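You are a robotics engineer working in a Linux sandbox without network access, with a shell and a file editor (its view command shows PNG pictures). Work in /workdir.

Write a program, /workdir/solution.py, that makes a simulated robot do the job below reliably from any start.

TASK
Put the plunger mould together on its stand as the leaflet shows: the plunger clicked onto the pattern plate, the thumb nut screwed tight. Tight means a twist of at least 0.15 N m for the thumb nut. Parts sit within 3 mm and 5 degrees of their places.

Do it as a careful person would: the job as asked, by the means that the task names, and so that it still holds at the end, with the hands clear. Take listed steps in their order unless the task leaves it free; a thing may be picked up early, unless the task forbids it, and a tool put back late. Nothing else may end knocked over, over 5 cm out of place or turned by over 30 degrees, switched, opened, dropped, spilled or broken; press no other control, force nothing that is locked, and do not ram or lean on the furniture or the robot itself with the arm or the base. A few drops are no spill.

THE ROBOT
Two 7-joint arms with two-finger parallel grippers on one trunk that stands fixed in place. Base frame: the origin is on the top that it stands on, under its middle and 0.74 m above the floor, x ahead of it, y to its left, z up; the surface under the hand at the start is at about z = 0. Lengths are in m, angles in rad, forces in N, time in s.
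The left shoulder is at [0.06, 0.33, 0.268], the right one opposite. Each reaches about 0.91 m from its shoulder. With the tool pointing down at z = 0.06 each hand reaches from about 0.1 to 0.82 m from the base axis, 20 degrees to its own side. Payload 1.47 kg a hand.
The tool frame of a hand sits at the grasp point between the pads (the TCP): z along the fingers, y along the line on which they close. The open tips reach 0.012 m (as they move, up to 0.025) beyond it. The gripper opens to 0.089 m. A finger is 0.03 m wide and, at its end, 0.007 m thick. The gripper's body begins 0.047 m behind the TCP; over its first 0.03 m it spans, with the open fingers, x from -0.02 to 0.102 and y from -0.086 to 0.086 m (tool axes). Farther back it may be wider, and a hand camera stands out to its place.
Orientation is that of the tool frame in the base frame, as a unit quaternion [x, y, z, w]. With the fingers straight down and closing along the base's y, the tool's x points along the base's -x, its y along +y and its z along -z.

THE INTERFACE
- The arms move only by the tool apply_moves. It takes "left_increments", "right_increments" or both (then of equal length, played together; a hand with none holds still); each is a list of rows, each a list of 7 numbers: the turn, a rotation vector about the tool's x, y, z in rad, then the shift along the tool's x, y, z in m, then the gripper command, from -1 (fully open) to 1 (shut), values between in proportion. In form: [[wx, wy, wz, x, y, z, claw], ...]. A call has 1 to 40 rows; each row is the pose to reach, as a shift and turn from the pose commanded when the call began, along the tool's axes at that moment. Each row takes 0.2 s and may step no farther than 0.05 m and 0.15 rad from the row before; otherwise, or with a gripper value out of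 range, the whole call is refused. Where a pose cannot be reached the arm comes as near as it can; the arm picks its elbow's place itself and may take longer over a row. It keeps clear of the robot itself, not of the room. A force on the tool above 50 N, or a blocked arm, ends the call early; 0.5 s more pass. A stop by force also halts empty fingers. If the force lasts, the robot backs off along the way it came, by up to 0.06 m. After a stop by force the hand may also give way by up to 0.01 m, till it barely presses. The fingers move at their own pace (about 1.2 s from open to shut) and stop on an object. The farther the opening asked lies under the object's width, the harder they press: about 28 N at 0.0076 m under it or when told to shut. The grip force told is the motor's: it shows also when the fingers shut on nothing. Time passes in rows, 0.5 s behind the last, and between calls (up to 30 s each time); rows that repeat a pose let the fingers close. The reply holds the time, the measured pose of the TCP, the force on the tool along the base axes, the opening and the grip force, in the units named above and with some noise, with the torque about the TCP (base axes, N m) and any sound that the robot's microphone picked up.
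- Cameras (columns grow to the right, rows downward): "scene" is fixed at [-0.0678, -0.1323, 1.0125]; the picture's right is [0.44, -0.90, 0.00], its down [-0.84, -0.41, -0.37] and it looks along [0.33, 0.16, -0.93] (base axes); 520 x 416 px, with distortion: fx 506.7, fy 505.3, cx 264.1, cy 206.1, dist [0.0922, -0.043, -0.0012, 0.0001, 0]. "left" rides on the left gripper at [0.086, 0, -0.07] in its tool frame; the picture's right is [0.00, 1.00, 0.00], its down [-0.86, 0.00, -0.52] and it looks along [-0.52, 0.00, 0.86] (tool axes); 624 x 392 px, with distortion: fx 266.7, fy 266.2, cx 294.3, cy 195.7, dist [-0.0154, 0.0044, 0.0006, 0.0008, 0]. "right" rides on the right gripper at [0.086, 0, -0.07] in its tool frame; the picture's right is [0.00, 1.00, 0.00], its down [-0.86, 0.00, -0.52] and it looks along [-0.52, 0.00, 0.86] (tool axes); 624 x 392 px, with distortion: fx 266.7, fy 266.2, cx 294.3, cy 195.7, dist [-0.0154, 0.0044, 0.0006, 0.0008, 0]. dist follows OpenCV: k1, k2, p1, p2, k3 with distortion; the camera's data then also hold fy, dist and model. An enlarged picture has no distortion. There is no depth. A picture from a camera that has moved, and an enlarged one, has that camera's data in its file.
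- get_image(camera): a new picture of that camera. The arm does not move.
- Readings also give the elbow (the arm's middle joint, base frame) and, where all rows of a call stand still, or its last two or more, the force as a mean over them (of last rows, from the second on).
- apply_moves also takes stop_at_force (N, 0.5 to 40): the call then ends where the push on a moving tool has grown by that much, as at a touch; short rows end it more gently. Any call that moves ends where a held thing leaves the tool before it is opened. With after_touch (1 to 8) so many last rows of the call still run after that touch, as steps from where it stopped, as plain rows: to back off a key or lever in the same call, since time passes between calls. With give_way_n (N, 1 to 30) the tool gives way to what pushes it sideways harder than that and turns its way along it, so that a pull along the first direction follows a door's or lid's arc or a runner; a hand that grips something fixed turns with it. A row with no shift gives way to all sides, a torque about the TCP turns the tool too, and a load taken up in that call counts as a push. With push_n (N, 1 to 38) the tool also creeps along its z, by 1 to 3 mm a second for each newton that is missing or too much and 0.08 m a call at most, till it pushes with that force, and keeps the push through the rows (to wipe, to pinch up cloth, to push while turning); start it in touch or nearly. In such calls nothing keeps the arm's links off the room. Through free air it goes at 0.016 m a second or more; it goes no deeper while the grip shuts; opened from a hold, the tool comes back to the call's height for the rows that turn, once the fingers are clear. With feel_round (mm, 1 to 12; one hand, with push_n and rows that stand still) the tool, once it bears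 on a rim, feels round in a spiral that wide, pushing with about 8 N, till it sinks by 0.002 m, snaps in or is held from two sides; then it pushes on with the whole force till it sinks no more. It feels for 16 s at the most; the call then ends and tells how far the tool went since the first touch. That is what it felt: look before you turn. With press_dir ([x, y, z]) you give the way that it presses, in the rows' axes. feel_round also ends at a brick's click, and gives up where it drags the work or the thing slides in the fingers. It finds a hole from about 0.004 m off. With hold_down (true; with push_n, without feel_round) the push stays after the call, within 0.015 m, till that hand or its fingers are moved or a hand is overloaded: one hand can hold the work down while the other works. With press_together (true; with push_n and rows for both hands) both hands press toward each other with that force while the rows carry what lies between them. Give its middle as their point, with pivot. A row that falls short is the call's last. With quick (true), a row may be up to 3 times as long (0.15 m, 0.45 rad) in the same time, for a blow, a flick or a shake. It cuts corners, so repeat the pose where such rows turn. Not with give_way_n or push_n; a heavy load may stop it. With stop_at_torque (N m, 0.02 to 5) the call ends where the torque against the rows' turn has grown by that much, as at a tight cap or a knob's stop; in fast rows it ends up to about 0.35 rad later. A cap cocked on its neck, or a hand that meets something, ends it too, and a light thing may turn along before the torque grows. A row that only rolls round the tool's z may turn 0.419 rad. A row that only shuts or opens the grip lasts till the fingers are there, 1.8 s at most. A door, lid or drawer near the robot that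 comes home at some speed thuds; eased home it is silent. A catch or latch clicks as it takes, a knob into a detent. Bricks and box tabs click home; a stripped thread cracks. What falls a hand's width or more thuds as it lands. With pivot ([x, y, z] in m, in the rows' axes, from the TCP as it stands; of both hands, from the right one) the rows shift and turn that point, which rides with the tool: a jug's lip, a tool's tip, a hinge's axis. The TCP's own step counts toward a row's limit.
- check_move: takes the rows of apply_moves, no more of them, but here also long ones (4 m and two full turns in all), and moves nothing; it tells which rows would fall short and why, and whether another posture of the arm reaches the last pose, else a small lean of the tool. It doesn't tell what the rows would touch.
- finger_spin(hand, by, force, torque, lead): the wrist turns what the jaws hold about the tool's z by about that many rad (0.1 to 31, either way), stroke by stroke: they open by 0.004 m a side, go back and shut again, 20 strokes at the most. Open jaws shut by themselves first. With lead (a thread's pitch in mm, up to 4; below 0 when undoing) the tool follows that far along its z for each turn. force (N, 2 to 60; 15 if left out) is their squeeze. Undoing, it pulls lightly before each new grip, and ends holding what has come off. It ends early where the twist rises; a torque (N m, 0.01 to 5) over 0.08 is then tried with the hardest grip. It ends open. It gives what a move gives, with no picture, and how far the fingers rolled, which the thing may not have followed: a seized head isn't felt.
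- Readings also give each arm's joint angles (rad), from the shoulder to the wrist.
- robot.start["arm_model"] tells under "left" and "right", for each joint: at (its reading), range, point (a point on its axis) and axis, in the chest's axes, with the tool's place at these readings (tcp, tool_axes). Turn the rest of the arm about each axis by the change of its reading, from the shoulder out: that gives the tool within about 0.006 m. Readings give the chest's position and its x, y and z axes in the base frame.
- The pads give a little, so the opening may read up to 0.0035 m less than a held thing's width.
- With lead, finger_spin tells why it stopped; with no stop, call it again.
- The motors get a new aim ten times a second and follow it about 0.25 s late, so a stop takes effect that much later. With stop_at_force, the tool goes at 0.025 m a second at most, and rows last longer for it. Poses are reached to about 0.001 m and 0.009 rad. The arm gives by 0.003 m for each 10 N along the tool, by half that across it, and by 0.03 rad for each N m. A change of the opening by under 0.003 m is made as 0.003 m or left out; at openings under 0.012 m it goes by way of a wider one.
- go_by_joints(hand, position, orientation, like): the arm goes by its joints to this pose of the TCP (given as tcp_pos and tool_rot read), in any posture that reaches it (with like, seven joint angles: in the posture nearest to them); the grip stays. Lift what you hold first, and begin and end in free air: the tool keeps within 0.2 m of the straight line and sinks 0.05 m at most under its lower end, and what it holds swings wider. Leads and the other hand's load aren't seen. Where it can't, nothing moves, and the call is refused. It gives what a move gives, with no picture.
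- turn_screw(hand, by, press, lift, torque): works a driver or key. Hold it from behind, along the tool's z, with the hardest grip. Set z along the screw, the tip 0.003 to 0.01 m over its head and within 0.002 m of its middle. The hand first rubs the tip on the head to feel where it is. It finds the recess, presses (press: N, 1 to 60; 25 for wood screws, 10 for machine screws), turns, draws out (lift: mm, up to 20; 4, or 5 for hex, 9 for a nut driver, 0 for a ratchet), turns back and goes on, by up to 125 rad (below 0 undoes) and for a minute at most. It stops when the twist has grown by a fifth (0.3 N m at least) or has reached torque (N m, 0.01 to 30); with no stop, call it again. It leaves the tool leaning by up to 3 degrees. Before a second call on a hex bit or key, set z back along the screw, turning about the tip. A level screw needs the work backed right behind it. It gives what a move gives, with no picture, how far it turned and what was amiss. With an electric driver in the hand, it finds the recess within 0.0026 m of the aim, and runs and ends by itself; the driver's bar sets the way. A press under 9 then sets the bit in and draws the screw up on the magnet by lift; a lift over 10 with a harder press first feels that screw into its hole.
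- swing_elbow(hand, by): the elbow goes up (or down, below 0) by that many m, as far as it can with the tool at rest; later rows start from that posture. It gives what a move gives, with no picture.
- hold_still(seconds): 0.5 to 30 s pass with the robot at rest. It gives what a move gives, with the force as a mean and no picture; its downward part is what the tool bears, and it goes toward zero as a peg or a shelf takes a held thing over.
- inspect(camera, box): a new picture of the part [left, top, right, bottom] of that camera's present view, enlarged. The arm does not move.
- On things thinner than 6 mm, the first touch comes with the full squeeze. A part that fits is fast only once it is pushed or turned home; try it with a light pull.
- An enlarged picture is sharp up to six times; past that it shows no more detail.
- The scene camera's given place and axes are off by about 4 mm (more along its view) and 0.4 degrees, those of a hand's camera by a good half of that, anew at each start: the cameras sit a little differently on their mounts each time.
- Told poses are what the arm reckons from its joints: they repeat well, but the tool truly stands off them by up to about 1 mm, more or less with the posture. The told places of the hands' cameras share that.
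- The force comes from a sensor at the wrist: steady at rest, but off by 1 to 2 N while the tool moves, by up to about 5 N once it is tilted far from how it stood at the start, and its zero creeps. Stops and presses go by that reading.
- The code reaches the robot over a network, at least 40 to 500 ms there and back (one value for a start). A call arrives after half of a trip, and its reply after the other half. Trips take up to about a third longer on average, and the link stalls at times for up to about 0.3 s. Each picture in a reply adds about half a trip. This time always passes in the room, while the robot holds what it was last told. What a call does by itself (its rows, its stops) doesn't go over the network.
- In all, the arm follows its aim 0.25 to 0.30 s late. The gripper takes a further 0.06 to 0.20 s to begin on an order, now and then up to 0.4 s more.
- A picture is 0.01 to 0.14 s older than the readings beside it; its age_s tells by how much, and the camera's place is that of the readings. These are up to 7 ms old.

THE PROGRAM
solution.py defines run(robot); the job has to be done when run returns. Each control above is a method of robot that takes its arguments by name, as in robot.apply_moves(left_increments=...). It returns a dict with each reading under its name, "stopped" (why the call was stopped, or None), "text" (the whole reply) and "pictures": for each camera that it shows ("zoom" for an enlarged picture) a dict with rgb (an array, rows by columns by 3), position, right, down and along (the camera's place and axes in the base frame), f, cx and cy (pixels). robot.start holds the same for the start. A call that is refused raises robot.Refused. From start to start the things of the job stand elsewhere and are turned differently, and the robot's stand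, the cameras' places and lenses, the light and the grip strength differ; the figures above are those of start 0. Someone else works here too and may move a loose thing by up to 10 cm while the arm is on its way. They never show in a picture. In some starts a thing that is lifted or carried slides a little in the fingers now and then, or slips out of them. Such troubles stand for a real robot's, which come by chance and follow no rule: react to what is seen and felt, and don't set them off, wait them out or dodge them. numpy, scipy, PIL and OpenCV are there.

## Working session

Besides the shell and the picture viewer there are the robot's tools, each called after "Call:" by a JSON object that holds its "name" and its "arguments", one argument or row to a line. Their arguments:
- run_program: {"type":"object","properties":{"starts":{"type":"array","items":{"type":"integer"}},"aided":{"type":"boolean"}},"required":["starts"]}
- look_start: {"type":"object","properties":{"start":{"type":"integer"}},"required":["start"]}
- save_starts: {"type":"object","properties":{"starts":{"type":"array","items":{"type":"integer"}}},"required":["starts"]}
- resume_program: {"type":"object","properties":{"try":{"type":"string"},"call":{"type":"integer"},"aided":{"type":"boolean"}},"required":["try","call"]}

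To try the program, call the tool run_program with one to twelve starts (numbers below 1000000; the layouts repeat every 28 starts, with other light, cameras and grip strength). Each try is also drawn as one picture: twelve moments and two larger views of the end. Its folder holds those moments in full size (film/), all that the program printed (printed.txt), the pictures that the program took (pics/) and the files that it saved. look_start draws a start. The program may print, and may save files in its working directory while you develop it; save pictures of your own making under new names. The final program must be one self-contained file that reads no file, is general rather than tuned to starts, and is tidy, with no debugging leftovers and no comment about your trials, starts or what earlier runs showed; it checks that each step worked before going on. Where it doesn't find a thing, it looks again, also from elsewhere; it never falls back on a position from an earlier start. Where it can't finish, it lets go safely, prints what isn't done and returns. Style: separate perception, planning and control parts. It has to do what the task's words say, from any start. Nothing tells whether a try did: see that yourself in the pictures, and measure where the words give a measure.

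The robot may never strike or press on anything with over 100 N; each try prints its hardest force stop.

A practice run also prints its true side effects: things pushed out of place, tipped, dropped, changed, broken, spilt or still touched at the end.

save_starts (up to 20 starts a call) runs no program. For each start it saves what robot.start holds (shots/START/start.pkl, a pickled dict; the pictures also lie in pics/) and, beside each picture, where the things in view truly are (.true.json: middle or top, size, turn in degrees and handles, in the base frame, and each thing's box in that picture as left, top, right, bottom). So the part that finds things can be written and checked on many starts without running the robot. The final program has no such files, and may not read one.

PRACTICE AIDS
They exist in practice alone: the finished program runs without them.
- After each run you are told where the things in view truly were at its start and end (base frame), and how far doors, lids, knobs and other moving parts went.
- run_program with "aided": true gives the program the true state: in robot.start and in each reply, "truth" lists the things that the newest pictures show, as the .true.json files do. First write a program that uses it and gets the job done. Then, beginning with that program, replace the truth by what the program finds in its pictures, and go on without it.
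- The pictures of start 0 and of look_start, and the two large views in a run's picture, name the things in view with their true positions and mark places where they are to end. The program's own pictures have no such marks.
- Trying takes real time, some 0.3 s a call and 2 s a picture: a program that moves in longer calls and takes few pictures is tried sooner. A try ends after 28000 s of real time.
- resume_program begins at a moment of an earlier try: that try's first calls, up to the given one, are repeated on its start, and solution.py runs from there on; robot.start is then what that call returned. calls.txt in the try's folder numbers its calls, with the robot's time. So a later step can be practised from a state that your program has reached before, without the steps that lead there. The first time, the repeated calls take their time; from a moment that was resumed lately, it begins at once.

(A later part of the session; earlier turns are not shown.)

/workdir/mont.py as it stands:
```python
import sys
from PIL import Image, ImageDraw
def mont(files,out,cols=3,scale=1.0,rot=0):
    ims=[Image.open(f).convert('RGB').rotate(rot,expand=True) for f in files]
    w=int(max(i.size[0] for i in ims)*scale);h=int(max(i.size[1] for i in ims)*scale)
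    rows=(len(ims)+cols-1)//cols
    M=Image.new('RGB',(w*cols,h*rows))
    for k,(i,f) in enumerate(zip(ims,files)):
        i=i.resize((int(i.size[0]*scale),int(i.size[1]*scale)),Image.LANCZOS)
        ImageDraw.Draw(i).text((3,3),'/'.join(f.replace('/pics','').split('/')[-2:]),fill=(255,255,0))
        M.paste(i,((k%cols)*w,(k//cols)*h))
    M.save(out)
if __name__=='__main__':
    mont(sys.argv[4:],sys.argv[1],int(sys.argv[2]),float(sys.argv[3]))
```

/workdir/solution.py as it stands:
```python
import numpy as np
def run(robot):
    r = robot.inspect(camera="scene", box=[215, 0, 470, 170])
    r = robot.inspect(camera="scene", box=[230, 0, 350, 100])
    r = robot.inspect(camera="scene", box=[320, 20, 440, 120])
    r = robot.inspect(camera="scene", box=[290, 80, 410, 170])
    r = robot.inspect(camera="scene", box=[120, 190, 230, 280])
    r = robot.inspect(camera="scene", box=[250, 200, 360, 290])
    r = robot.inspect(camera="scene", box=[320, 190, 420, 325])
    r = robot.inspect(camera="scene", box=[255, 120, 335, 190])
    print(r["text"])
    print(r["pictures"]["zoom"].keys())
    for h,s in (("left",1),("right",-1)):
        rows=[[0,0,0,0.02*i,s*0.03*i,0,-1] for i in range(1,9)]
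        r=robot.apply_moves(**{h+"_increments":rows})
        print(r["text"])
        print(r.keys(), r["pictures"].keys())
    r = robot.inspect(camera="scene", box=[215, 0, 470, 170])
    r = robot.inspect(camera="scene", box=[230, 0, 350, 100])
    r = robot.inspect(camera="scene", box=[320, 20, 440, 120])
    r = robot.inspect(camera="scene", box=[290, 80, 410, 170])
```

View /workdir/v/a.png

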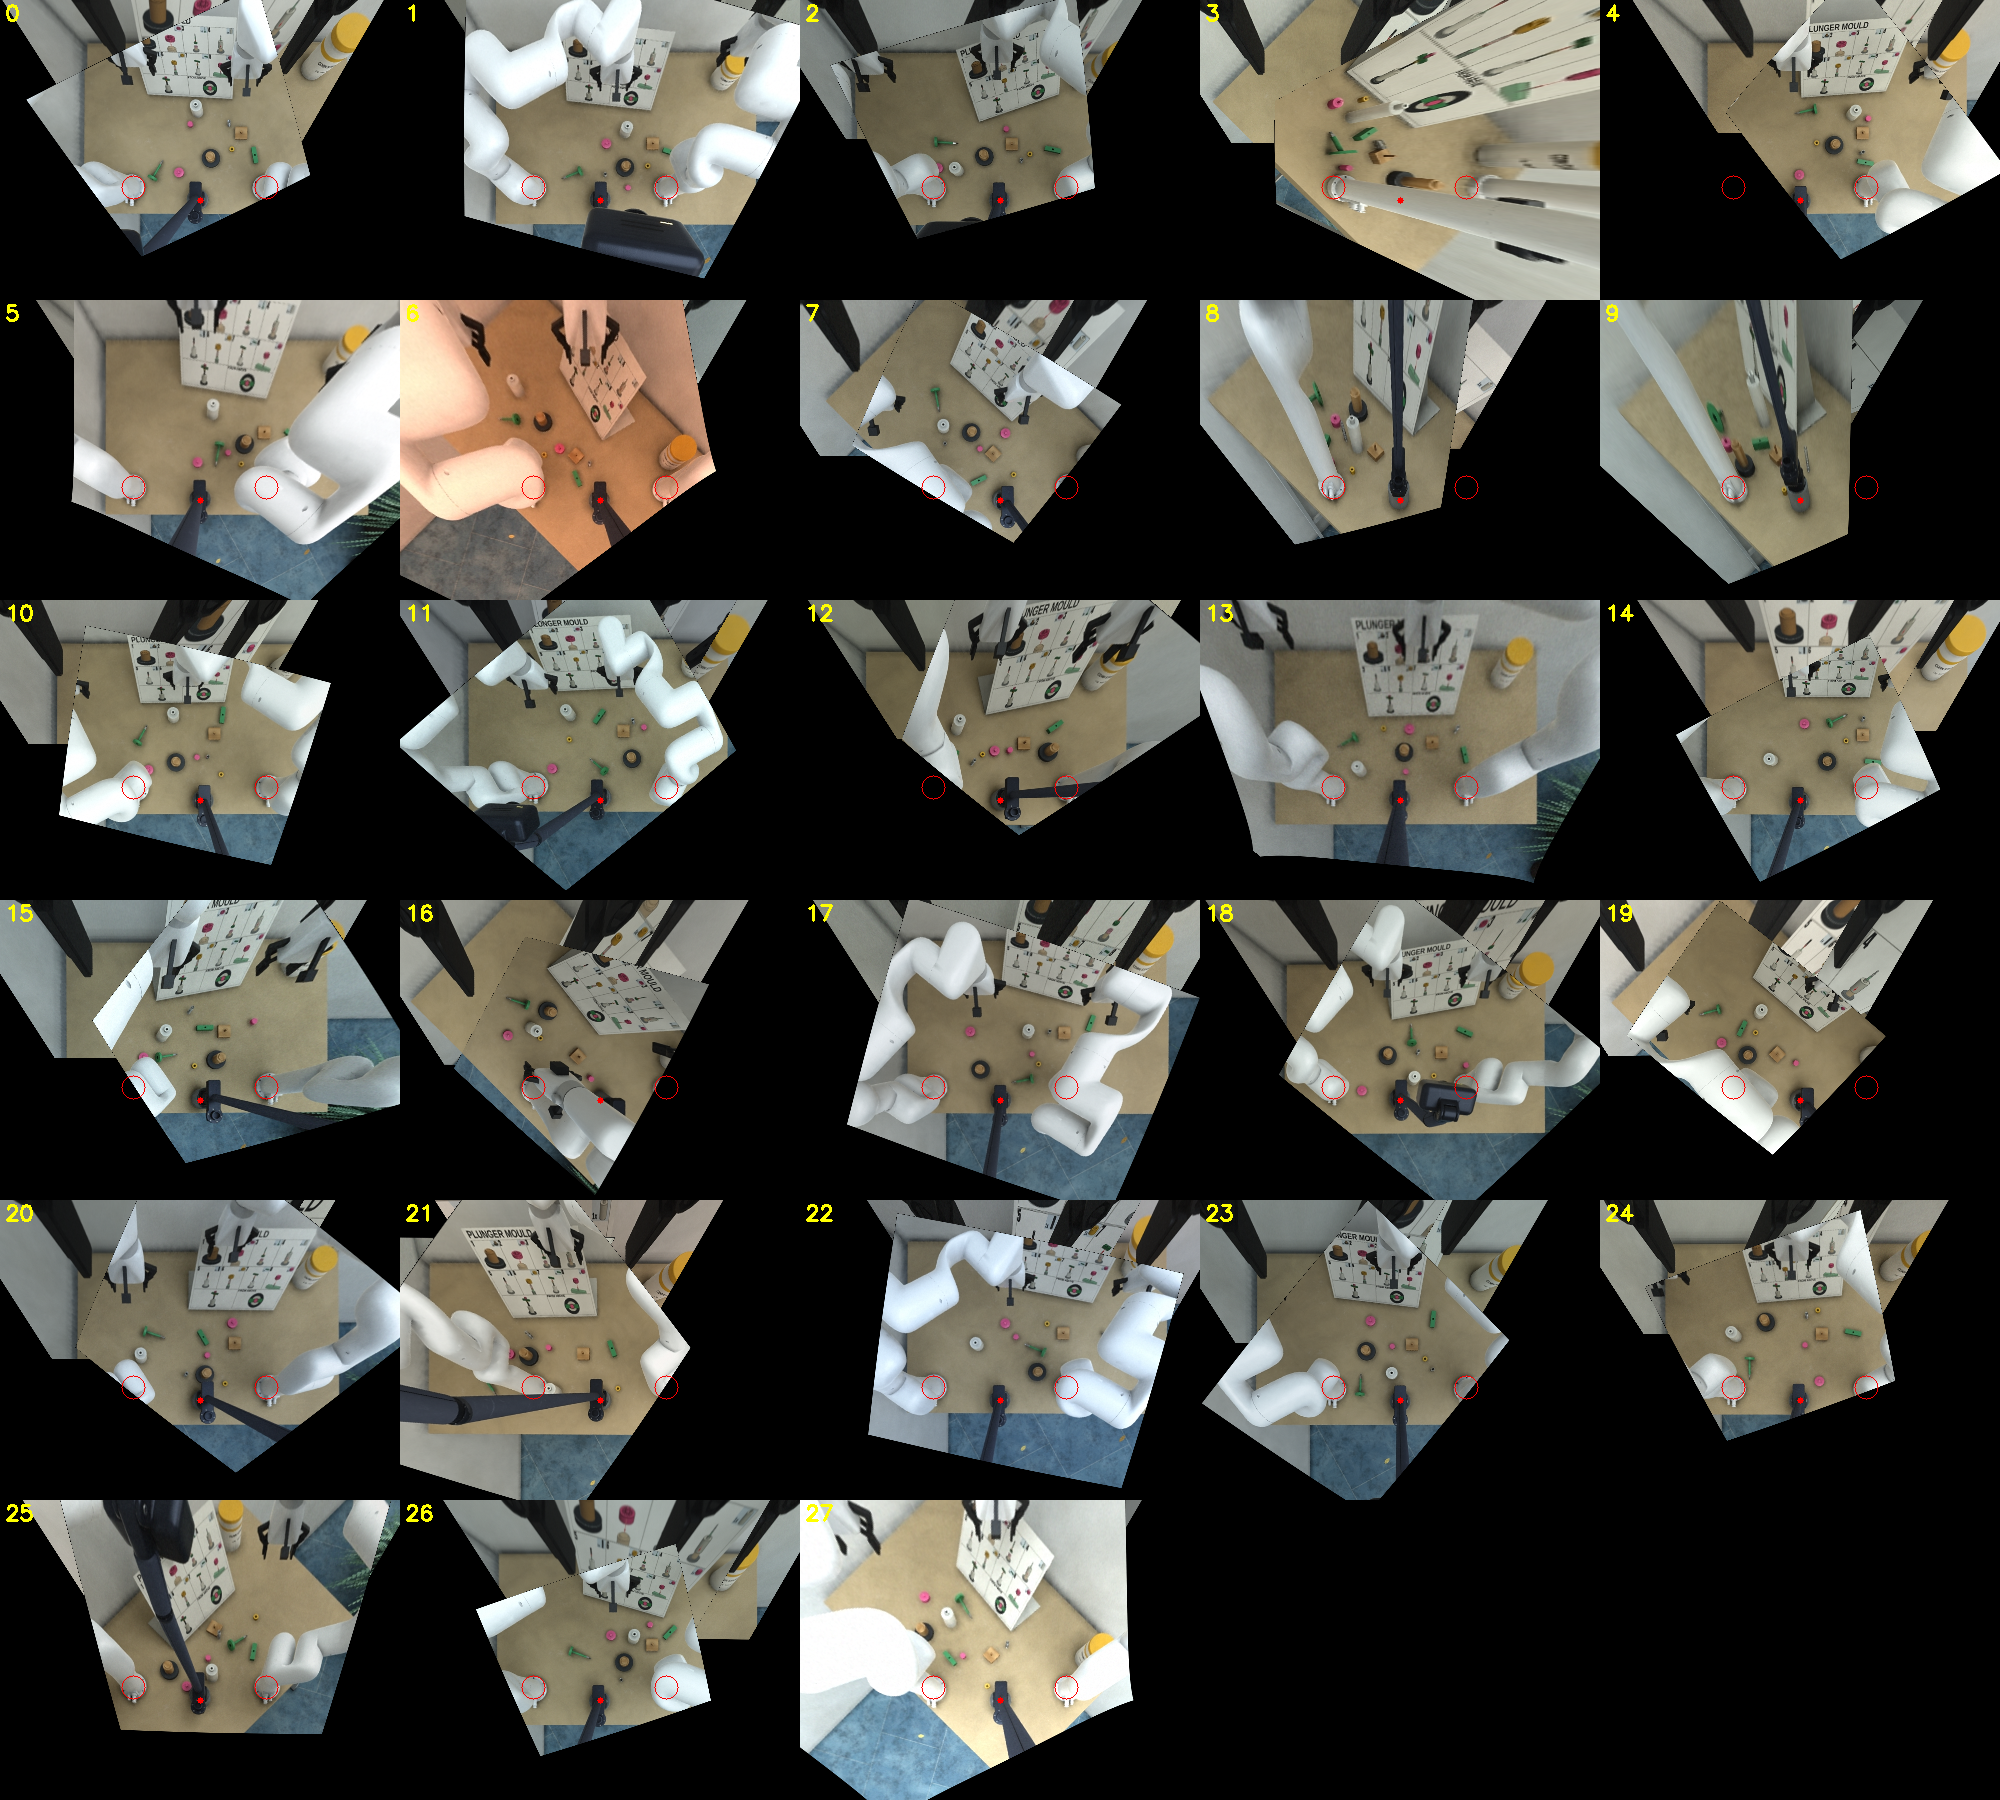

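```bash
cd /workdir; cat > lib0.py <<'EOF'
import numpy as np, cv2, time, pickle
from scipy.spatial.transform import Rotation as Rot
np.set_printoptions(precision=4,suppress=True,linewidth=200)
def rotm(v): return Rot.from_rotvec(v).as_matrix()
def down(yaw=0.0): return rotm([0,0,yaw])@np.diag([-1.,1,-1])
class Kin:
    def __init__(s,start,hand):
        m=start['arm_model'][hand]; c=np.array(start['chest position'])
        s.q0=np.array(m['at']); s.lim=np.array(m['range']); s.P=np.array(m['point'])+c
        s.A=np.array(m['axis']); s.A/=np.linalg.norm(s.A,axis=1)[:,None]
        s.p0=np.array(m['tcp'])+c; s.R0=np.array(m['tool_axes']).T
    def fk(s,q):
        R=np.eye(3); t=np.zeros(3); P=[];A=[]
        for i in range(7):
            P.append(R@s.P[i]+t); A.append(R@s.A[i])
            r=rotm(s.A[i]*(q[i]-s.q0[i])); t=R@(s.P[i]-r@s.P[i])+t; R=R@r
        return R@s.p0+t,R@s.R0,np.array(P),np.array(A)
    def ik(s,p,R,q,n=50):
        q=np.array(q,float)
        for _ in range(n):
            pp,RR,P,A=s.fk(q); e=np.r_[p-pp,Rot.from_matrix(R@RR.T).as_rotvec()]
            if np.abs(e).max()<1e-5: break
            J=np.vstack([np.cross(A,pp-P).T,A.T]); d=J.T@np.linalg.solve(J@J.T+1e-5*np.eye(6),e)
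            q+=d/max(1,np.abs(d).max()/.2); q=np.clip(q,s.lim[:,0],s.lim[:,1])
        return q,np.abs(e).max()
class H:
    def __init__(s,robot,hand):
        s.r=robot; s.h=hand; s.upd(robot.start); s.p,s.R=s.mp.copy(),s.mR.copy(); s.claw=1-2*min(1,s.gap/.089); s.k=Kin(robot.start,hand)
    def upd(s,r):
        h=s.h; s.last=r
        s.mp=np.array(r[h+'_tcp_pos']); s.mR=Rot.from_quat(r[h+'_tool_rot']).as_matrix(); s.q=np.array(r[h+'_joint angles'])
        s.F=np.array(r[h+'_ft_force']); s.T=np.array(r[h+'_wrist_torque']); s.gap=r[h+'_finger_gap']; s.gf=r[h+'_grip_force']
    def rows(s,p,R,step=.03,rstep=.12):
        d=s.R.T@(np.array(p)-s.p); w=Rot.from_matrix(s.R.T@R).as_rotvec()
        n=int(max(1,np.ceil(np.linalg.norm(d)/step),np.ceil(np.linalg.norm(w)/rstep)))
        return [[*(w*i/n),*(d*i/n),s.claw] for i in range(1,n+1)]
    def say(s,tag,r):
        extra=[l for l in r['text'].split('\n') if not l.startswith(('t:','left_','right_','chest ','left joints allow','right joints allow','stops so','hardest'))]
        print(f"[{r['t']}] {s.h} {tag}: p={s.mp} F={s.F} T={s.T} gap={s.gap} gf={s.gf}",*extra)
    def go(s,p,R=None,step=.03,tag=None,hold=0,**kw):
        R=s.R if R is None else R
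        rows=s.rows(p,R,step); rows+=[rows[-1]]*hold
        r=s.r.apply_moves(**{s.h+'_increments':[[float(x) for x in w] for w in rows]},**kw); s.upd(r)
        if r['stopped'] or kw: s.p,s.R=s.mp.copy(),s.mR.copy()
        else: s.p,s.R=np.array(p,float),R
        if tag or r['stopped'] or kw: s.say(tag,r)
        return r
    def grip(s,w,tag='grip'):
        s.claw=float(np.clip(1-2*w/.089,-1,1))
        r=s.r.apply_moves(**{s.h+'_increments':[[0,0,0,0,0,0,s.claw]]}); s.upd(r); s.say(tag,r); return r
    def jgo(s,p,R,like=None,tag='jgo'):
        kw={} if like is None else dict(like=[float(x) for x in like])
        r=s.r.go_by_joints(hand=s.h,position=[float(x) for x in p],orientation=Rot.from_matrix(R).as_quat().tolist(),**kw); s.upd(r)
        s.p,s.R=(s.mp.copy(),s.mR.copy()) if r['stopped'] else (np.array(p,float),R); s.say(tag,r); return r
def proj(p, X):
    R=np.array([p['right'],p['down'],p['along']]); c=(np.array(X)-p['position'])@R.T
    x=c[...,0]/c[...,2]; y=c[...,1]/c[...,2]
    if 'dist' in p:
        k1,k2,p1,p2,k3=p['dist']; r2=x*x+y*y; d=1+k1*r2+k2*r2**2+k3*r2**3
        x,y=x*d+2*p1*x*y+p2*(r2+2*x*x), y*d+p1*(r2+2*y*y)+2*p2*x*y
    return np.stack([p['f']*x+p['cx'], p.get('fy',p['f'])*y+p['cy']],-1)
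def zoom(robot,cam,X,rad,pic=None):
    pic=pic or robot.get_image(camera=cam)['pictures'][cam]
    u,v=proj(pic,X); r=rad*pic['f']/np.linalg.norm(X-pic['position']); Hh,W=pic['rgb'].shape[:2]
    return robot.inspect(camera=cam,box=[int(max(0,u-r)),int(max(0,v-r)),int(min(W,u+r)),int(min(Hh,v+r))])
def truth(r): return {t['name']:t for t in r['truth']}
EOF
python3 - <<'EOF'
from lib0 import *
d=pickle.load(open('shots/0/start.pkl','rb'))
for h,tgt,real in (('left',[0.2832,0.388,0.2997],[0.581,-1.054,-0.487,2.498,-0.421,1.639,-2.847]),('right',[0.257,-0.4412,0.2687],[0.759,-1.386,-0.661,2.555,-0.682,1.847,-2.747])):
    k=Kin(d,h); q=k.q0.copy(); p,R,_,_=k.fk(q)
    for a in np.linspace(0,1,20): q,e=k.ik(p+a*(np.array(tgt)-p),R,q)
    print(q,real,k.fk(real)[0]); 
    p,R,P,A=k.fk(np.zeros(7)); print(p,R,P,A,sep='\n')
EOF
cat > exp.py <<'EOF'
def run(robot):
    L,R=H(robot,'left'),H(robot,'right')
    print(type(robot.start['truth']), str(robot.start['truth'])[:400])
    r=robot.check_move(left_increments=[[0,0,0,0.1,0,0.1,-1],[0,0,0,0.38,-0.12,0.28,-1],[0,0,0,-0.6,0,0,-1]]); print(r['text']); print(r.keys())
    r=robot.check_move(left_increments=[[0,0,0,0.1,0,0.1,-1]]); print(r['text']); print(r.keys())
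    r=robot.check_move(left_increments=[[0,0,0,0.37,0.16,0.1,-1]]); print(r['text']); print(r.keys())
    # left hand away from the middle, in a chosen posture
    p=np.array([0.40,0.30,0.30]); q=L.q.copy(); q[2]=0; q[0]=0.1; q,e=L.k.ik(p,down(),q); print(q,e)
    L.jgo(p,down(),q); print(L.q, L.last['text'])
    p=np.array([0.30,-0.10,0.25]); q=R.q.copy(); q[2]=0; q[0]=0.7; q[4]=0; q,e=R.k.ik(p,down(),q); print(q,e)
    R.jgo(p,down(),q); print(R.q)
    robot.get_image(camera='right'); robot.get_image(camera='scene')
    p=np.array([0.30,-0.05,0.25]); q[6]=0; q,e=R.k.ik(p,down(np.pi),q); print(q,e)
    R.jgo(p,down(np.pi),q); print(R.q)
    robot.get_image(camera='right'); robot.get_image(camera='scene')
    Rr=down(np.pi)@rotm([0,-0.6,0]); R.go(p,Rr,tag='tilt'); print(R.q)
    robot.get_image(camera='right'); robot.get_image(camera='scene')
    Rr=down(np.pi*.5)@rotm([0,-0.6,0]); R.go(p,Rr,tag='tilt'); print(R.q)
    robot.get_image(camera='right'); robot.get_image(camera='scene')
EOF
cat lib0.py exp.py > solution.py
```

```text
[ 0.4309 -0.9981 -0.4136  2.5082 -0.3444  1.5898 -2.951 ] [0.581, -1.054, -0.487, 2.498, -0.421, 1.639, -2.847] [0.2837 0.3882 0.2993]
[-0.0409  0.3302  1.1504]
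[[-1.     -0.0001 -0.    ]
 [ 0.0001 -1.      0.    ]
 [-0.      0.      1.    ]]
[[ 0.06    0.3302  0.268 ]
 [ 0.06    0.3302  0.268 ]
 [ 0.06    0.3302  0.561 ]
 [ 0.1125  0.3302  0.561 ]
 [ 0.035   0.3302  0.9036]
 [ 0.035   0.3302  0.9036]
 [-0.041   0.3302  1.0006]]
[[ 0.      0.     -1.    ]
 [ 0.      1.      0.    ]
 [-0.0001  0.     -1.    ]
 [ 0.0001  1.     -0.    ]
 [ 0.      0.     -1.    ]
 [ 0.0001  1.     -0.0001]
 [ 0.     -0.     -1.    ]]
[ 0.7695 -1.3892 -0.6634  2.5521 -0.6857  1.8548 -2.7403] [0.759, -1.386, -0.661, 2.555, -0.682, 1.847, -2.747] [ 0.2569 -0.441   0.2687]
[-0.0409 -0.3297  1.1503]
[[-1.      0.0001  0.    ]
 [-0.0001 -1.      0.0001]
 [ 0.      0.0001  1.    ]]
[[ 0.06   -0.3298  0.268 ]
 [ 0.06   -0.3298  0.268 ]
 [ 0.06   -0.3298  0.5611]
 [ 0.1126 -0.3298  0.561 ]
 [ 0.0352 -0.3299  0.9035]
 [ 0.0352 -0.3299  0.9035]
 [-0.0408 -0.3298  1.0005]]
[[ 0.      0.      1.    ]
 [-0.      1.      0.    ]
 [-0.     -0.      1.    ]
 [-0.      1.     -0.    ]
 [-0.      0.      1.    ]
 [-0.0001  1.     -0.    ]
 [ 0.      0.0001  1.    ]]
```

Call:
{"name": "run_program", "arguments": {
  "starts": [0],
  "aided": true
}}

```text
start 0: the program ran to its end; ended at 18 s after 16 calls; force stops 0; side effects: none; picture: runs/004_start0/film.png
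truly, at the start (base frame, m): mould stand middle [0.204, -0.061, 0.026], turned -71.0 degrees; pattern plate middle [0.133, 0.096, 0.01], turned 44.0 degrees; mould barrel middle [0.435, 0.006, 0.037], turned -175.0 degrees; coil spring middle [0.371, -0.149, 0.023], turned -141.0 degrees; spring collar middle [0.251, -0.164, 0.005], turned 29.0 degrees; cross handle middle [0.221, -0.277, 0.007], turned -170.0 degrees; plunger middle [0.146, 0.2, 0.014], turned -114.0 degrees; thumb nut middle [0.37, 0.041, 0.01], turned 131.0 degrees; peg block middle [0.33, -0.21, 0.014], turned -90.0 degrees; leaflet middle [0.606, 0.039, 0.133], turned -93.0 degrees
truly, at the end (base frame, m): mould stand middle [0.204, -0.061, 0.026], turned -71.0 degrees; pattern plate middle [0.133, 0.096, 0.01], turned 44.0 degrees; mould barrel middle [0.435, 0.006, 0.037], turned -175.0 degrees; coil spring middle [0.371, -0.149, 0.023], turned -141.0 degrees; spring collar middle [0.251, -0.164, 0.005], turned 29.0 degrees; cross handle middle [0.221, -0.277, 0.007], turned -170.0 degrees; plunger middle [0.146, 0.2, 0.014], turned -114.0 degrees; thumb nut middle [0.37, 0.041, 0.01], turned 131.0 degrees; peg block middle [0.33, -0.21, 0.014], turned -90.0 degrees; leaflet middle [0.606, 0.039, 0.133], turned -93.0 degrees
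19], 'yaw': 44.0, 'tilt': 0, 'foot_top_z': [0.0, 0.019]}, {'name': 'mould barrel', 'centre': [0.435, 0.006, 0.037], 'size': [0.055, 0.055, 0.074], 'yaw': -175.0, 'tilt': 0, '
left hand would fall short: row 2, 3 (row 2: the arm would meet the robot's body; short by 0.023 m and 0.0 rad; no clear posture reaches the last pose from here)
dict_keys(['stopped', 'text', 'left hand would fall short', 'truth', 'pictures'])
every row is in reach
dict_keys(['stopped', 'text', 'every row is in reach', 'truth', 'pictures'])
left hand would fall short: row 1 (row 1: the arm would meet the robot's body; short by 0.137 m and 0.0 rad; no clear posture reaches the last pose from here)
dict_keys(['stopped', 'text', 'left hand would fall short', 'truth', 'pictures'])
[ 0.1536 -0.4705 -0.0525  2.2807 -0.0245  1.3309 -3.029 ] 6.551271747312626e-10
[2.4] left jgo: p=[0.3998 0.3003 0.2995] F=[0.  0.1 0.2] T=[-0.01 -0.01  0.01] gap=0.0889 gf=0.1
[ 0.164 -0.471 -0.066  2.281 -0.023  1.33  -3.033] t: 2.4
left_tcp_pos: [0.3998, 0.3003, 0.2995]
left_tool_rot: [0.001, 1.0, -0.004, 0.0]
left_ft_force: [0.0, 0.1, 0.2]
left_wrist_torque: [-0.01, -0.01, 0.01]
left_finger_gap: 0.0889
left_grip_force: 0.1
left_joint angles: [0.164, -0.471, -0.066, 2.281, -0.023, 1.33, -3.033]
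left_elbow: [-0.025, 0.3481, 0.5531]
right_tcp_pos: [0.4165, -0.2008, 0.2691]
right_tool_rot: [-0.002, 1.0, -0.001, 0.001]
right_ft_force: [0.0, 0.0, 0.1]
right_wrist_torque: [0.0, 0.0, 0.0]
right_finger_gap: 0.0889
right_grip_force: 0.0
right_joint angles: [1.396, -0.552, -0.864, 2.234, -0.428, 1.312, -2.416]
right_elbow: [0.0779, -0.4599, 0.5349]
chest position: [0.0, 0.0002, 0.268]
chest axes: [[1.0, 0.0001, 0.0], [-0.0001, 1.0, 0.0], [0.0, 0.0, 1.0]]
[ 0.7236 -0.4867  0.0346  2.4364  0.0173  1.1917 -2.3939] 2.4507462176304173e-07
[4.5] right jgo: p=[ 0.3    -0.0998  0.2493] F=[-0.2  0.1  0.3] T=[ 0.01 -0.02  0.02] gap=0.0889 gf=0.1
[ 0.721 -0.483  0.038  2.435  0.017  1.192 -2.395]
[ 0.6166 -0.3647  0.2178  2.3318  0.0838  1.1678  0.7876] 5.968410719047977e-07
[10.0] right jgo: p=[ 0.3    -0.0498  0.2502] F=[-0.1  0.2  0.1] T=[-0.03 -0.02  0.01] gap=0.0889 gf=0.0
[ 0.599 -0.365  0.234  2.33   0.091  1.169  0.784]
[12.8] right tilt: p=[ 0.3002 -0.0501  0.2501] F=[-0.2 -0.3  0.2] T=[ 0.03 -0.02 -0.03] gap=0.0889 gf=0.1
[0.541 0.026 0.091 1.967 0.339 1.646 0.567]
[17.2] right tilt: p=[ 0.2998 -0.0504  0.2505] F=[-1.5 -0.5  0. ] T=[ 0.05 -0.16 -0.09] gap=0.0889 gf=0.0
[ 0.377 -0.648  0.229  2.672  0.831  0.918  1.695]
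```

```bash
cd /workdir; P=runs/004_start0/pics; python3 mont.py v/a.png 3 1 $P/0[0-9][1-9]*.png $P/010*.png; head -c 600 runs/004_start0/printed.txt
```

```text
<class 'list'> [{'name': 'mould stand', 'centre': [0.204, -0.061, 0.026], 'size': [0.09, 0.09, 0.052], 'yaw': -71.0, 'tilt': 0, 'foot_top_z': [0.0, 0.052]}, {'name': 'pattern plate', 'centre': [0.133, 0.096, 0.01], 'size': [0.047, 0.047, 0.019], 'yaw': 44.0, 'tilt': 0, 'foot_top_z': [0.0, 0.019]}, {'name': 'mould barrel', 'centre': [0.435, 0.006, 0.037], 'size': [0.055, 0.055, 0.074], 'yaw': -175.0, 'tilt': 0, '
left hand would fall short: row 2, 3 (row 2: the arm would meet the robot's body; short by 0.023 m and 0.0 rad; no clear posture reaches the last pose from here)
dict_keys(['stopped', 
```

View /workdir/v/a.png

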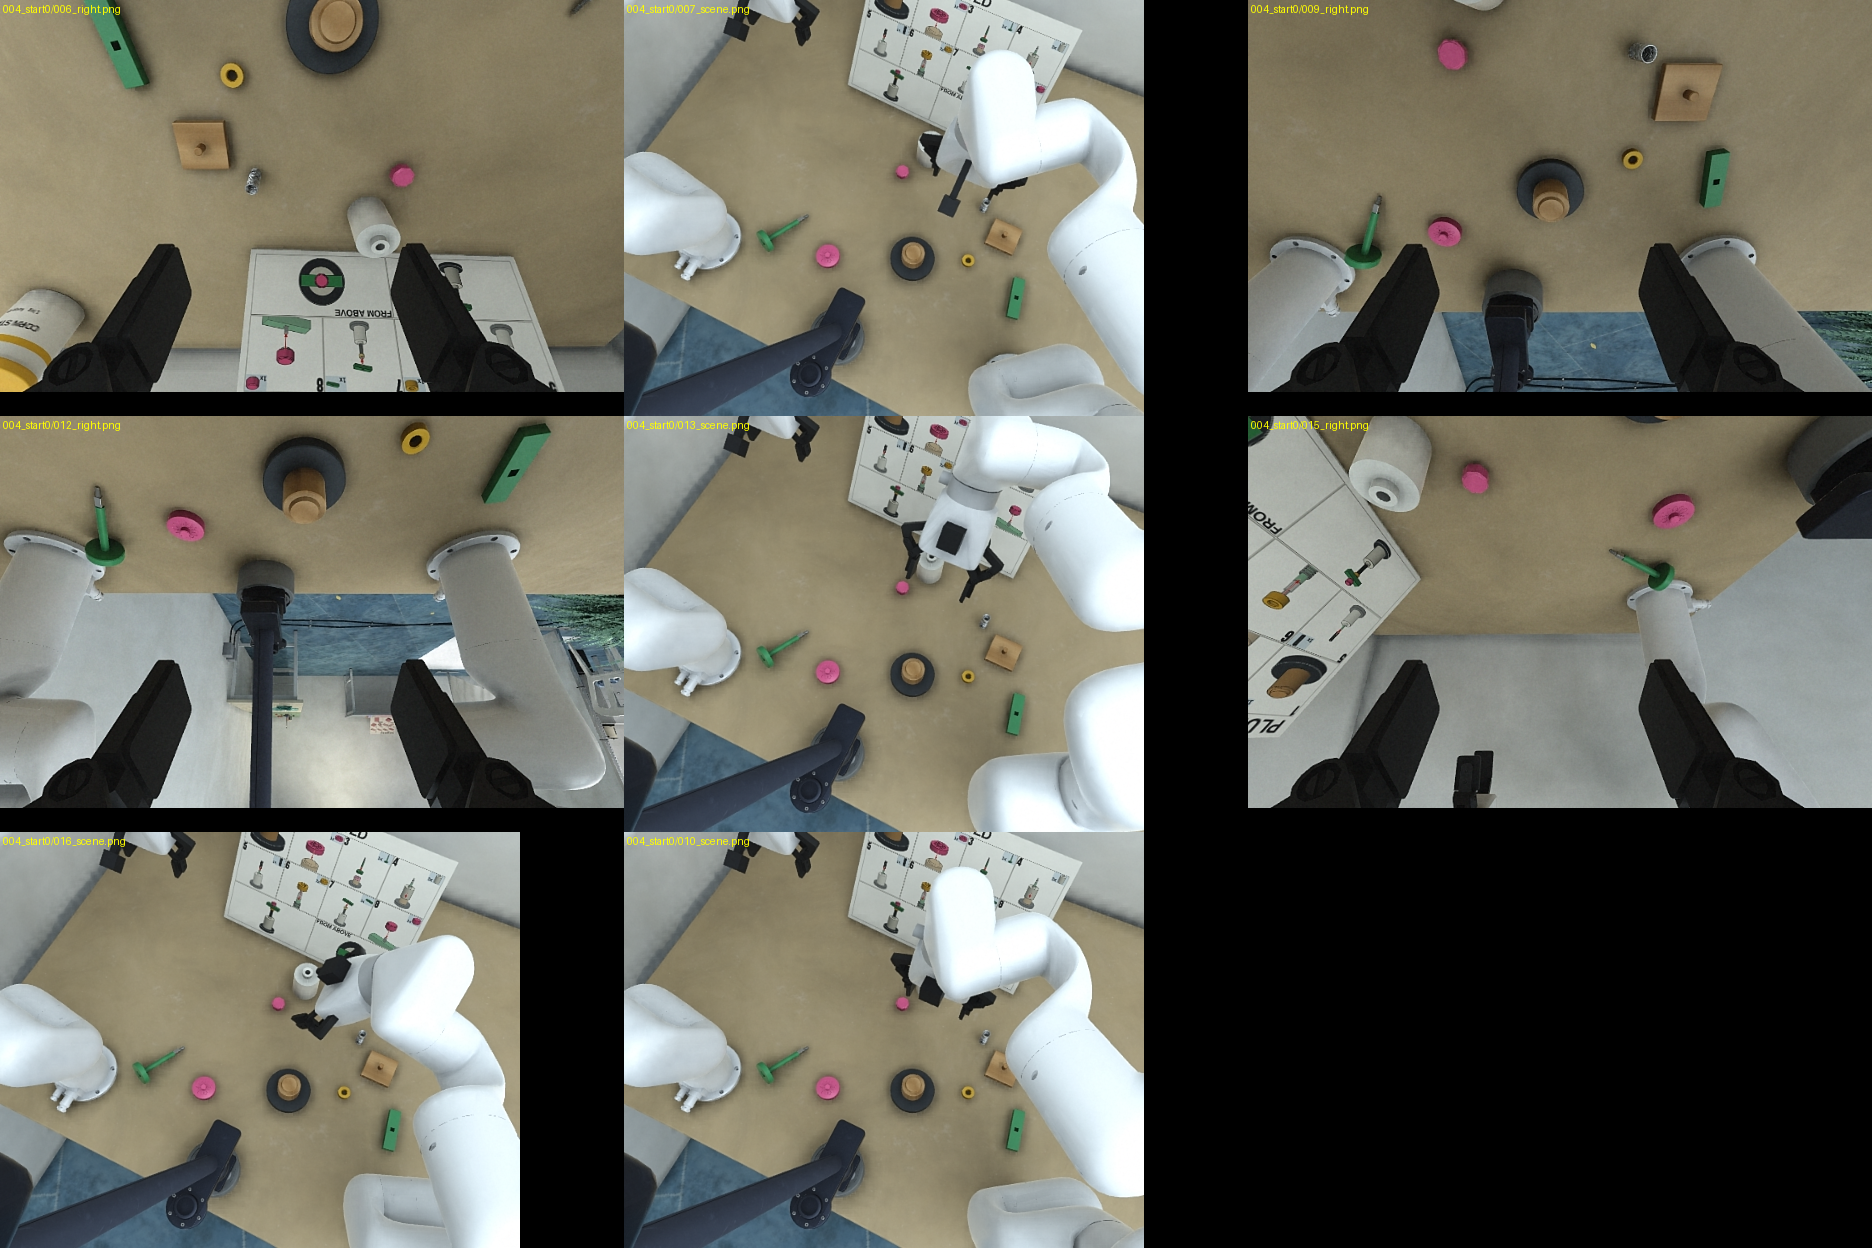

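```bash
cd /workdir; cat >> lib0.py <<'EOF'
def posture(a,p,R):
    """plain posture: arm plane through the wrist"""
    k=a.k; w=np.array(p)-R[:,2]*.247; az=np.arctan2(w[1]-k.P[0][1],w[0]-k.P[0][0])*np.sign(k.A[0][2])
    best=None
    for q7 in (-2,0,2):
        q,e=k.ik(np.array(p),R,[az,0,0,2.0,0,1.1,q7],100)
        if e<1e-4:
            c=abs(q[2])+abs(q[4])+.1*abs(q[6])
            if best is None or c<best[0]: best=(c,q)
    return best[1]
def jg(a,p,R): return a.jgo(p,R,posture(a,p,R))
EOF
cat > exp.py <<'EOF'
def run(robot):
    L,R=H(robot,'left'),H(robot,'right')
    T=truth(robot.start); C={n:np.array(t['centre']) for n,t in T.items()}
    jg(L,[0.40,0.30,0.30],down())
    def look(a,n,yaw,h,back,rad):
        c=C[n]; Rr=down(yaw); p=np.array([c[0],c[1],h])+Rr[:,0]*back
        a.go([*a.p[:2],.2]); jg(a,[*p[:2],.2],Rr); a.go(p); zoom(robot,a.h,c,rad)
    look(R,'mould stand',np.pi,.11,0,.055)
    look(R,'mould stand',np.pi,.09,.09,.055)
    look(R,'spring collar',np.pi,.07,0,.018)
    look(R,'cross handle',np.pi,.07,0,.045)
    look(R,'coil spring',np.pi/2,.08,0,.028)
    look(R,'coil spring',np.pi/2,.08,.09,.028)
    look(R,'thumb nut',np.pi/2,.1,0,.02)
    look(R,'thumb nut',np.pi/2,.07,.1,.02)
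    look(R,'mould barrel',np.pi/2,.11,0,.05)
    look(R,'mould barrel',np.pi/2,.1,.1,.05)
    look(R,'pattern plate',np.pi,.08,0,.03)
    look(R,'pattern plate',np.pi,.06,.1,.03)
    look(R,'plunger',np.pi*.8,.12,0.0,.06)
    R.go([*R.p[:2],.2]); jg(R,[0.35,-.25,.25],down(np.pi))
    look(L,'plunger',np.pi*.6,.12,0.06,.06)
EOF
cat lib0.py exp.py > solution.py
```

```text
(no output)
```

Call:
{"name": "run_program", "arguments": {
  "starts": [0],
  "aided": true
}}

```text
start 0: the program ran to its end; ended at 103 s after 73 calls; force stops 0; side effects: none; picture: runs/005_start0/film.png
truly, at the start (base frame, m): mould stand middle [0.204, -0.061, 0.026], turned -71.0 degrees; pattern plate middle [0.133, 0.096, 0.01], turned 44.0 degrees; mould barrel middle [0.435, 0.006, 0.037], turned -175.0 degrees; coil spring middle [0.371, -0.149, 0.023], turned -141.0 degrees; spring collar middle [0.251, -0.164, 0.005], turned 29.0 degrees; cross handle middle [0.221, -0.277, 0.007], turned -170.0 degrees; plunger middle [0.146, 0.2, 0.014], turned -114.0 degrees; thumb nut middle [0.37, 0.041, 0.01], turned 131.0 degrees; peg block middle [0.33, -0.21, 0.014], turned -90.0 degrees; leaflet middle [0.606, 0.039, 0.133], turned -93.0 degrees
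truly, at the end (base frame, m): mould stand middle [0.204, -0.061, 0.026], turned -71.0 degrees; pattern plate middle [0.133, 0.096, 0.01], turned 44.0 degrees; mould barrel middle [0.435, 0.006, 0.037], turned -175.0 degrees; coil spring middle [0.371, -0.149, 0.023], turned -141.0 degrees; spring collar middle [0.251, -0.164, 0.005], turned 29.0 degrees; cross handle middle [0.221, -0.277, 0.007], turned -170.0 degrees; plunger middle [0.146, 0.2, 0.014], turned -114.0 degrees; thumb nut middle [0.37, 0.041, 0.01], turned 131.0 degrees; peg block middle [0.33, -0.21, 0.014], turned -90.0 degrees; leaflet middle [0.606, 0.039, 0.133], turned -93.0 degrees
[1.6] left jgo: p=[0.3993 0.3    0.3001] F=[ 0.1  0.1 -0.1] T=[-0.01  0.    0.  ] gap=0.0889 gf=0.1
[8.0] right jgo: p=[ 0.2043 -0.0608  0.2003] F=[0.  0.1 0.2] T=[-0.02  0.    0.01] gap=0.0889 gf=0.0
[13.5] right jgo: p=[ 0.2945 -0.0615  0.2005] F=[ 0.  -0.1  0. ] T=[ 0.01 -0.01  0.01] gap=0.0889 gf=0.1
[19.2] right jgo: p=[ 0.2506 -0.1641  0.1999] F=[-0.2 -0.2  0.2] T=[ 0.02 -0.03  0.01] gap=0.0889 gf=0.0
[25.2] right jgo: p=[ 0.2207 -0.2771  0.2003] F=[-0.1  0.   0. ] T=[ 0.   -0.02  0.03] gap=0.0889 gf=0.1
[32.7] right jgo: p=[ 0.3712 -0.149   0.1995] F=[-0.2  0.1  0.2] T=[-0.02 -0.03  0.  ] gap=0.0889 gf=0.1
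[39.3] right jgo: p=[ 0.3713 -0.2395  0.2007] F=[-0.3  0.   0.3] T=[ 0.01 -0.03  0.01] gap=0.0889 gf=0.1
[46.2] right jgo: p=[0.3711 0.0395 0.2001] F=[-0.3  0.1  0. ] T=[-0.02 -0.05  0.  ] gap=0.0889 gf=0.1
[53.3] right jgo: p=[ 0.3701 -0.0589  0.2005] F=[0.  0.3 0.1] T=[-0.05  0.01  0.01] gap=0.0889 gf=0.1
[60.2] right jgo: p=[0.4355 0.0062 0.1998] F=[0.  0.1 0. ] T=[-0.01  0.01  0.01] gap=0.0889 gf=0.2
[66.5] right jgo: p=[ 0.435  -0.0932  0.2001] F=[-0.1  0.2  0.1] T=[-0.03 -0.01  0.01] gap=0.0889 gf=0.1
[73.5] right jgo: p=[0.1327 0.0958 0.2001] F=[0.  0.3 0.1] T=[-0.04  0.01  0.  ] gap=0.0889 gf=0.0
[80.2] right jgo: p=[0.2322 0.0959 0.2002] F=[-0.2  0.3  0.2] T=[-0.06 -0.02  0.01] gap=0.0889 gf=0.0
[87.5] right jgo: p=[0.1454 0.2003 0.1998] F=[0.  0.3 0.1] T=[-0.05  0.01  0.  ] gap=0.0889 gf=0.1
[94.2] right jgo: p=[ 0.3499 -0.2504  0.2498] F=[0.  0.2 0.1] T=[-0.05  0.01  0.01] gap=0.0889 gf=0.0
[100.8] left jgo: p=[0.172  0.1431 0.202 ] F=[0.  0.  0.3] T=[ 0.01 -0.01  0.01] gap=0.0889 gf=0.0 the left forearm leant on something, up to 47 N stopped (left hand): the arm was blocked (forearm on something outside); the commanded pose is now the measured one
```

```bash
cd /workdir; P=runs/005_start0/pics; ls $P/*zoom.png | tr '\n' ' '; python3 mont.py v/a.png 3 1 $(ls $P/*zoom.png | head -13)
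```

```text
runs/005_start0/pics/007_zoom.png runs/005_start0/pics/013_zoom.png runs/005_start0/pics/019_zoom.png runs/005_start0/pics/025_zoom.png runs/005_start0/pics/032_zoom.png runs/005_start0/pics/038_zoom.png runs/005_start0/pics/044_zoom.png runs/005_start0/pics/050_zoom.png runs/005_start0/pics/056_zoom.png runs/005_start0/pics/062_zoom.png runs/005_start0/pics/069_zoom.png runs/005_start0/pics/075_zoom.png runs/005_start0/pics/081_zoom.png runs/005_start0/pics/090_zoom.png 
```

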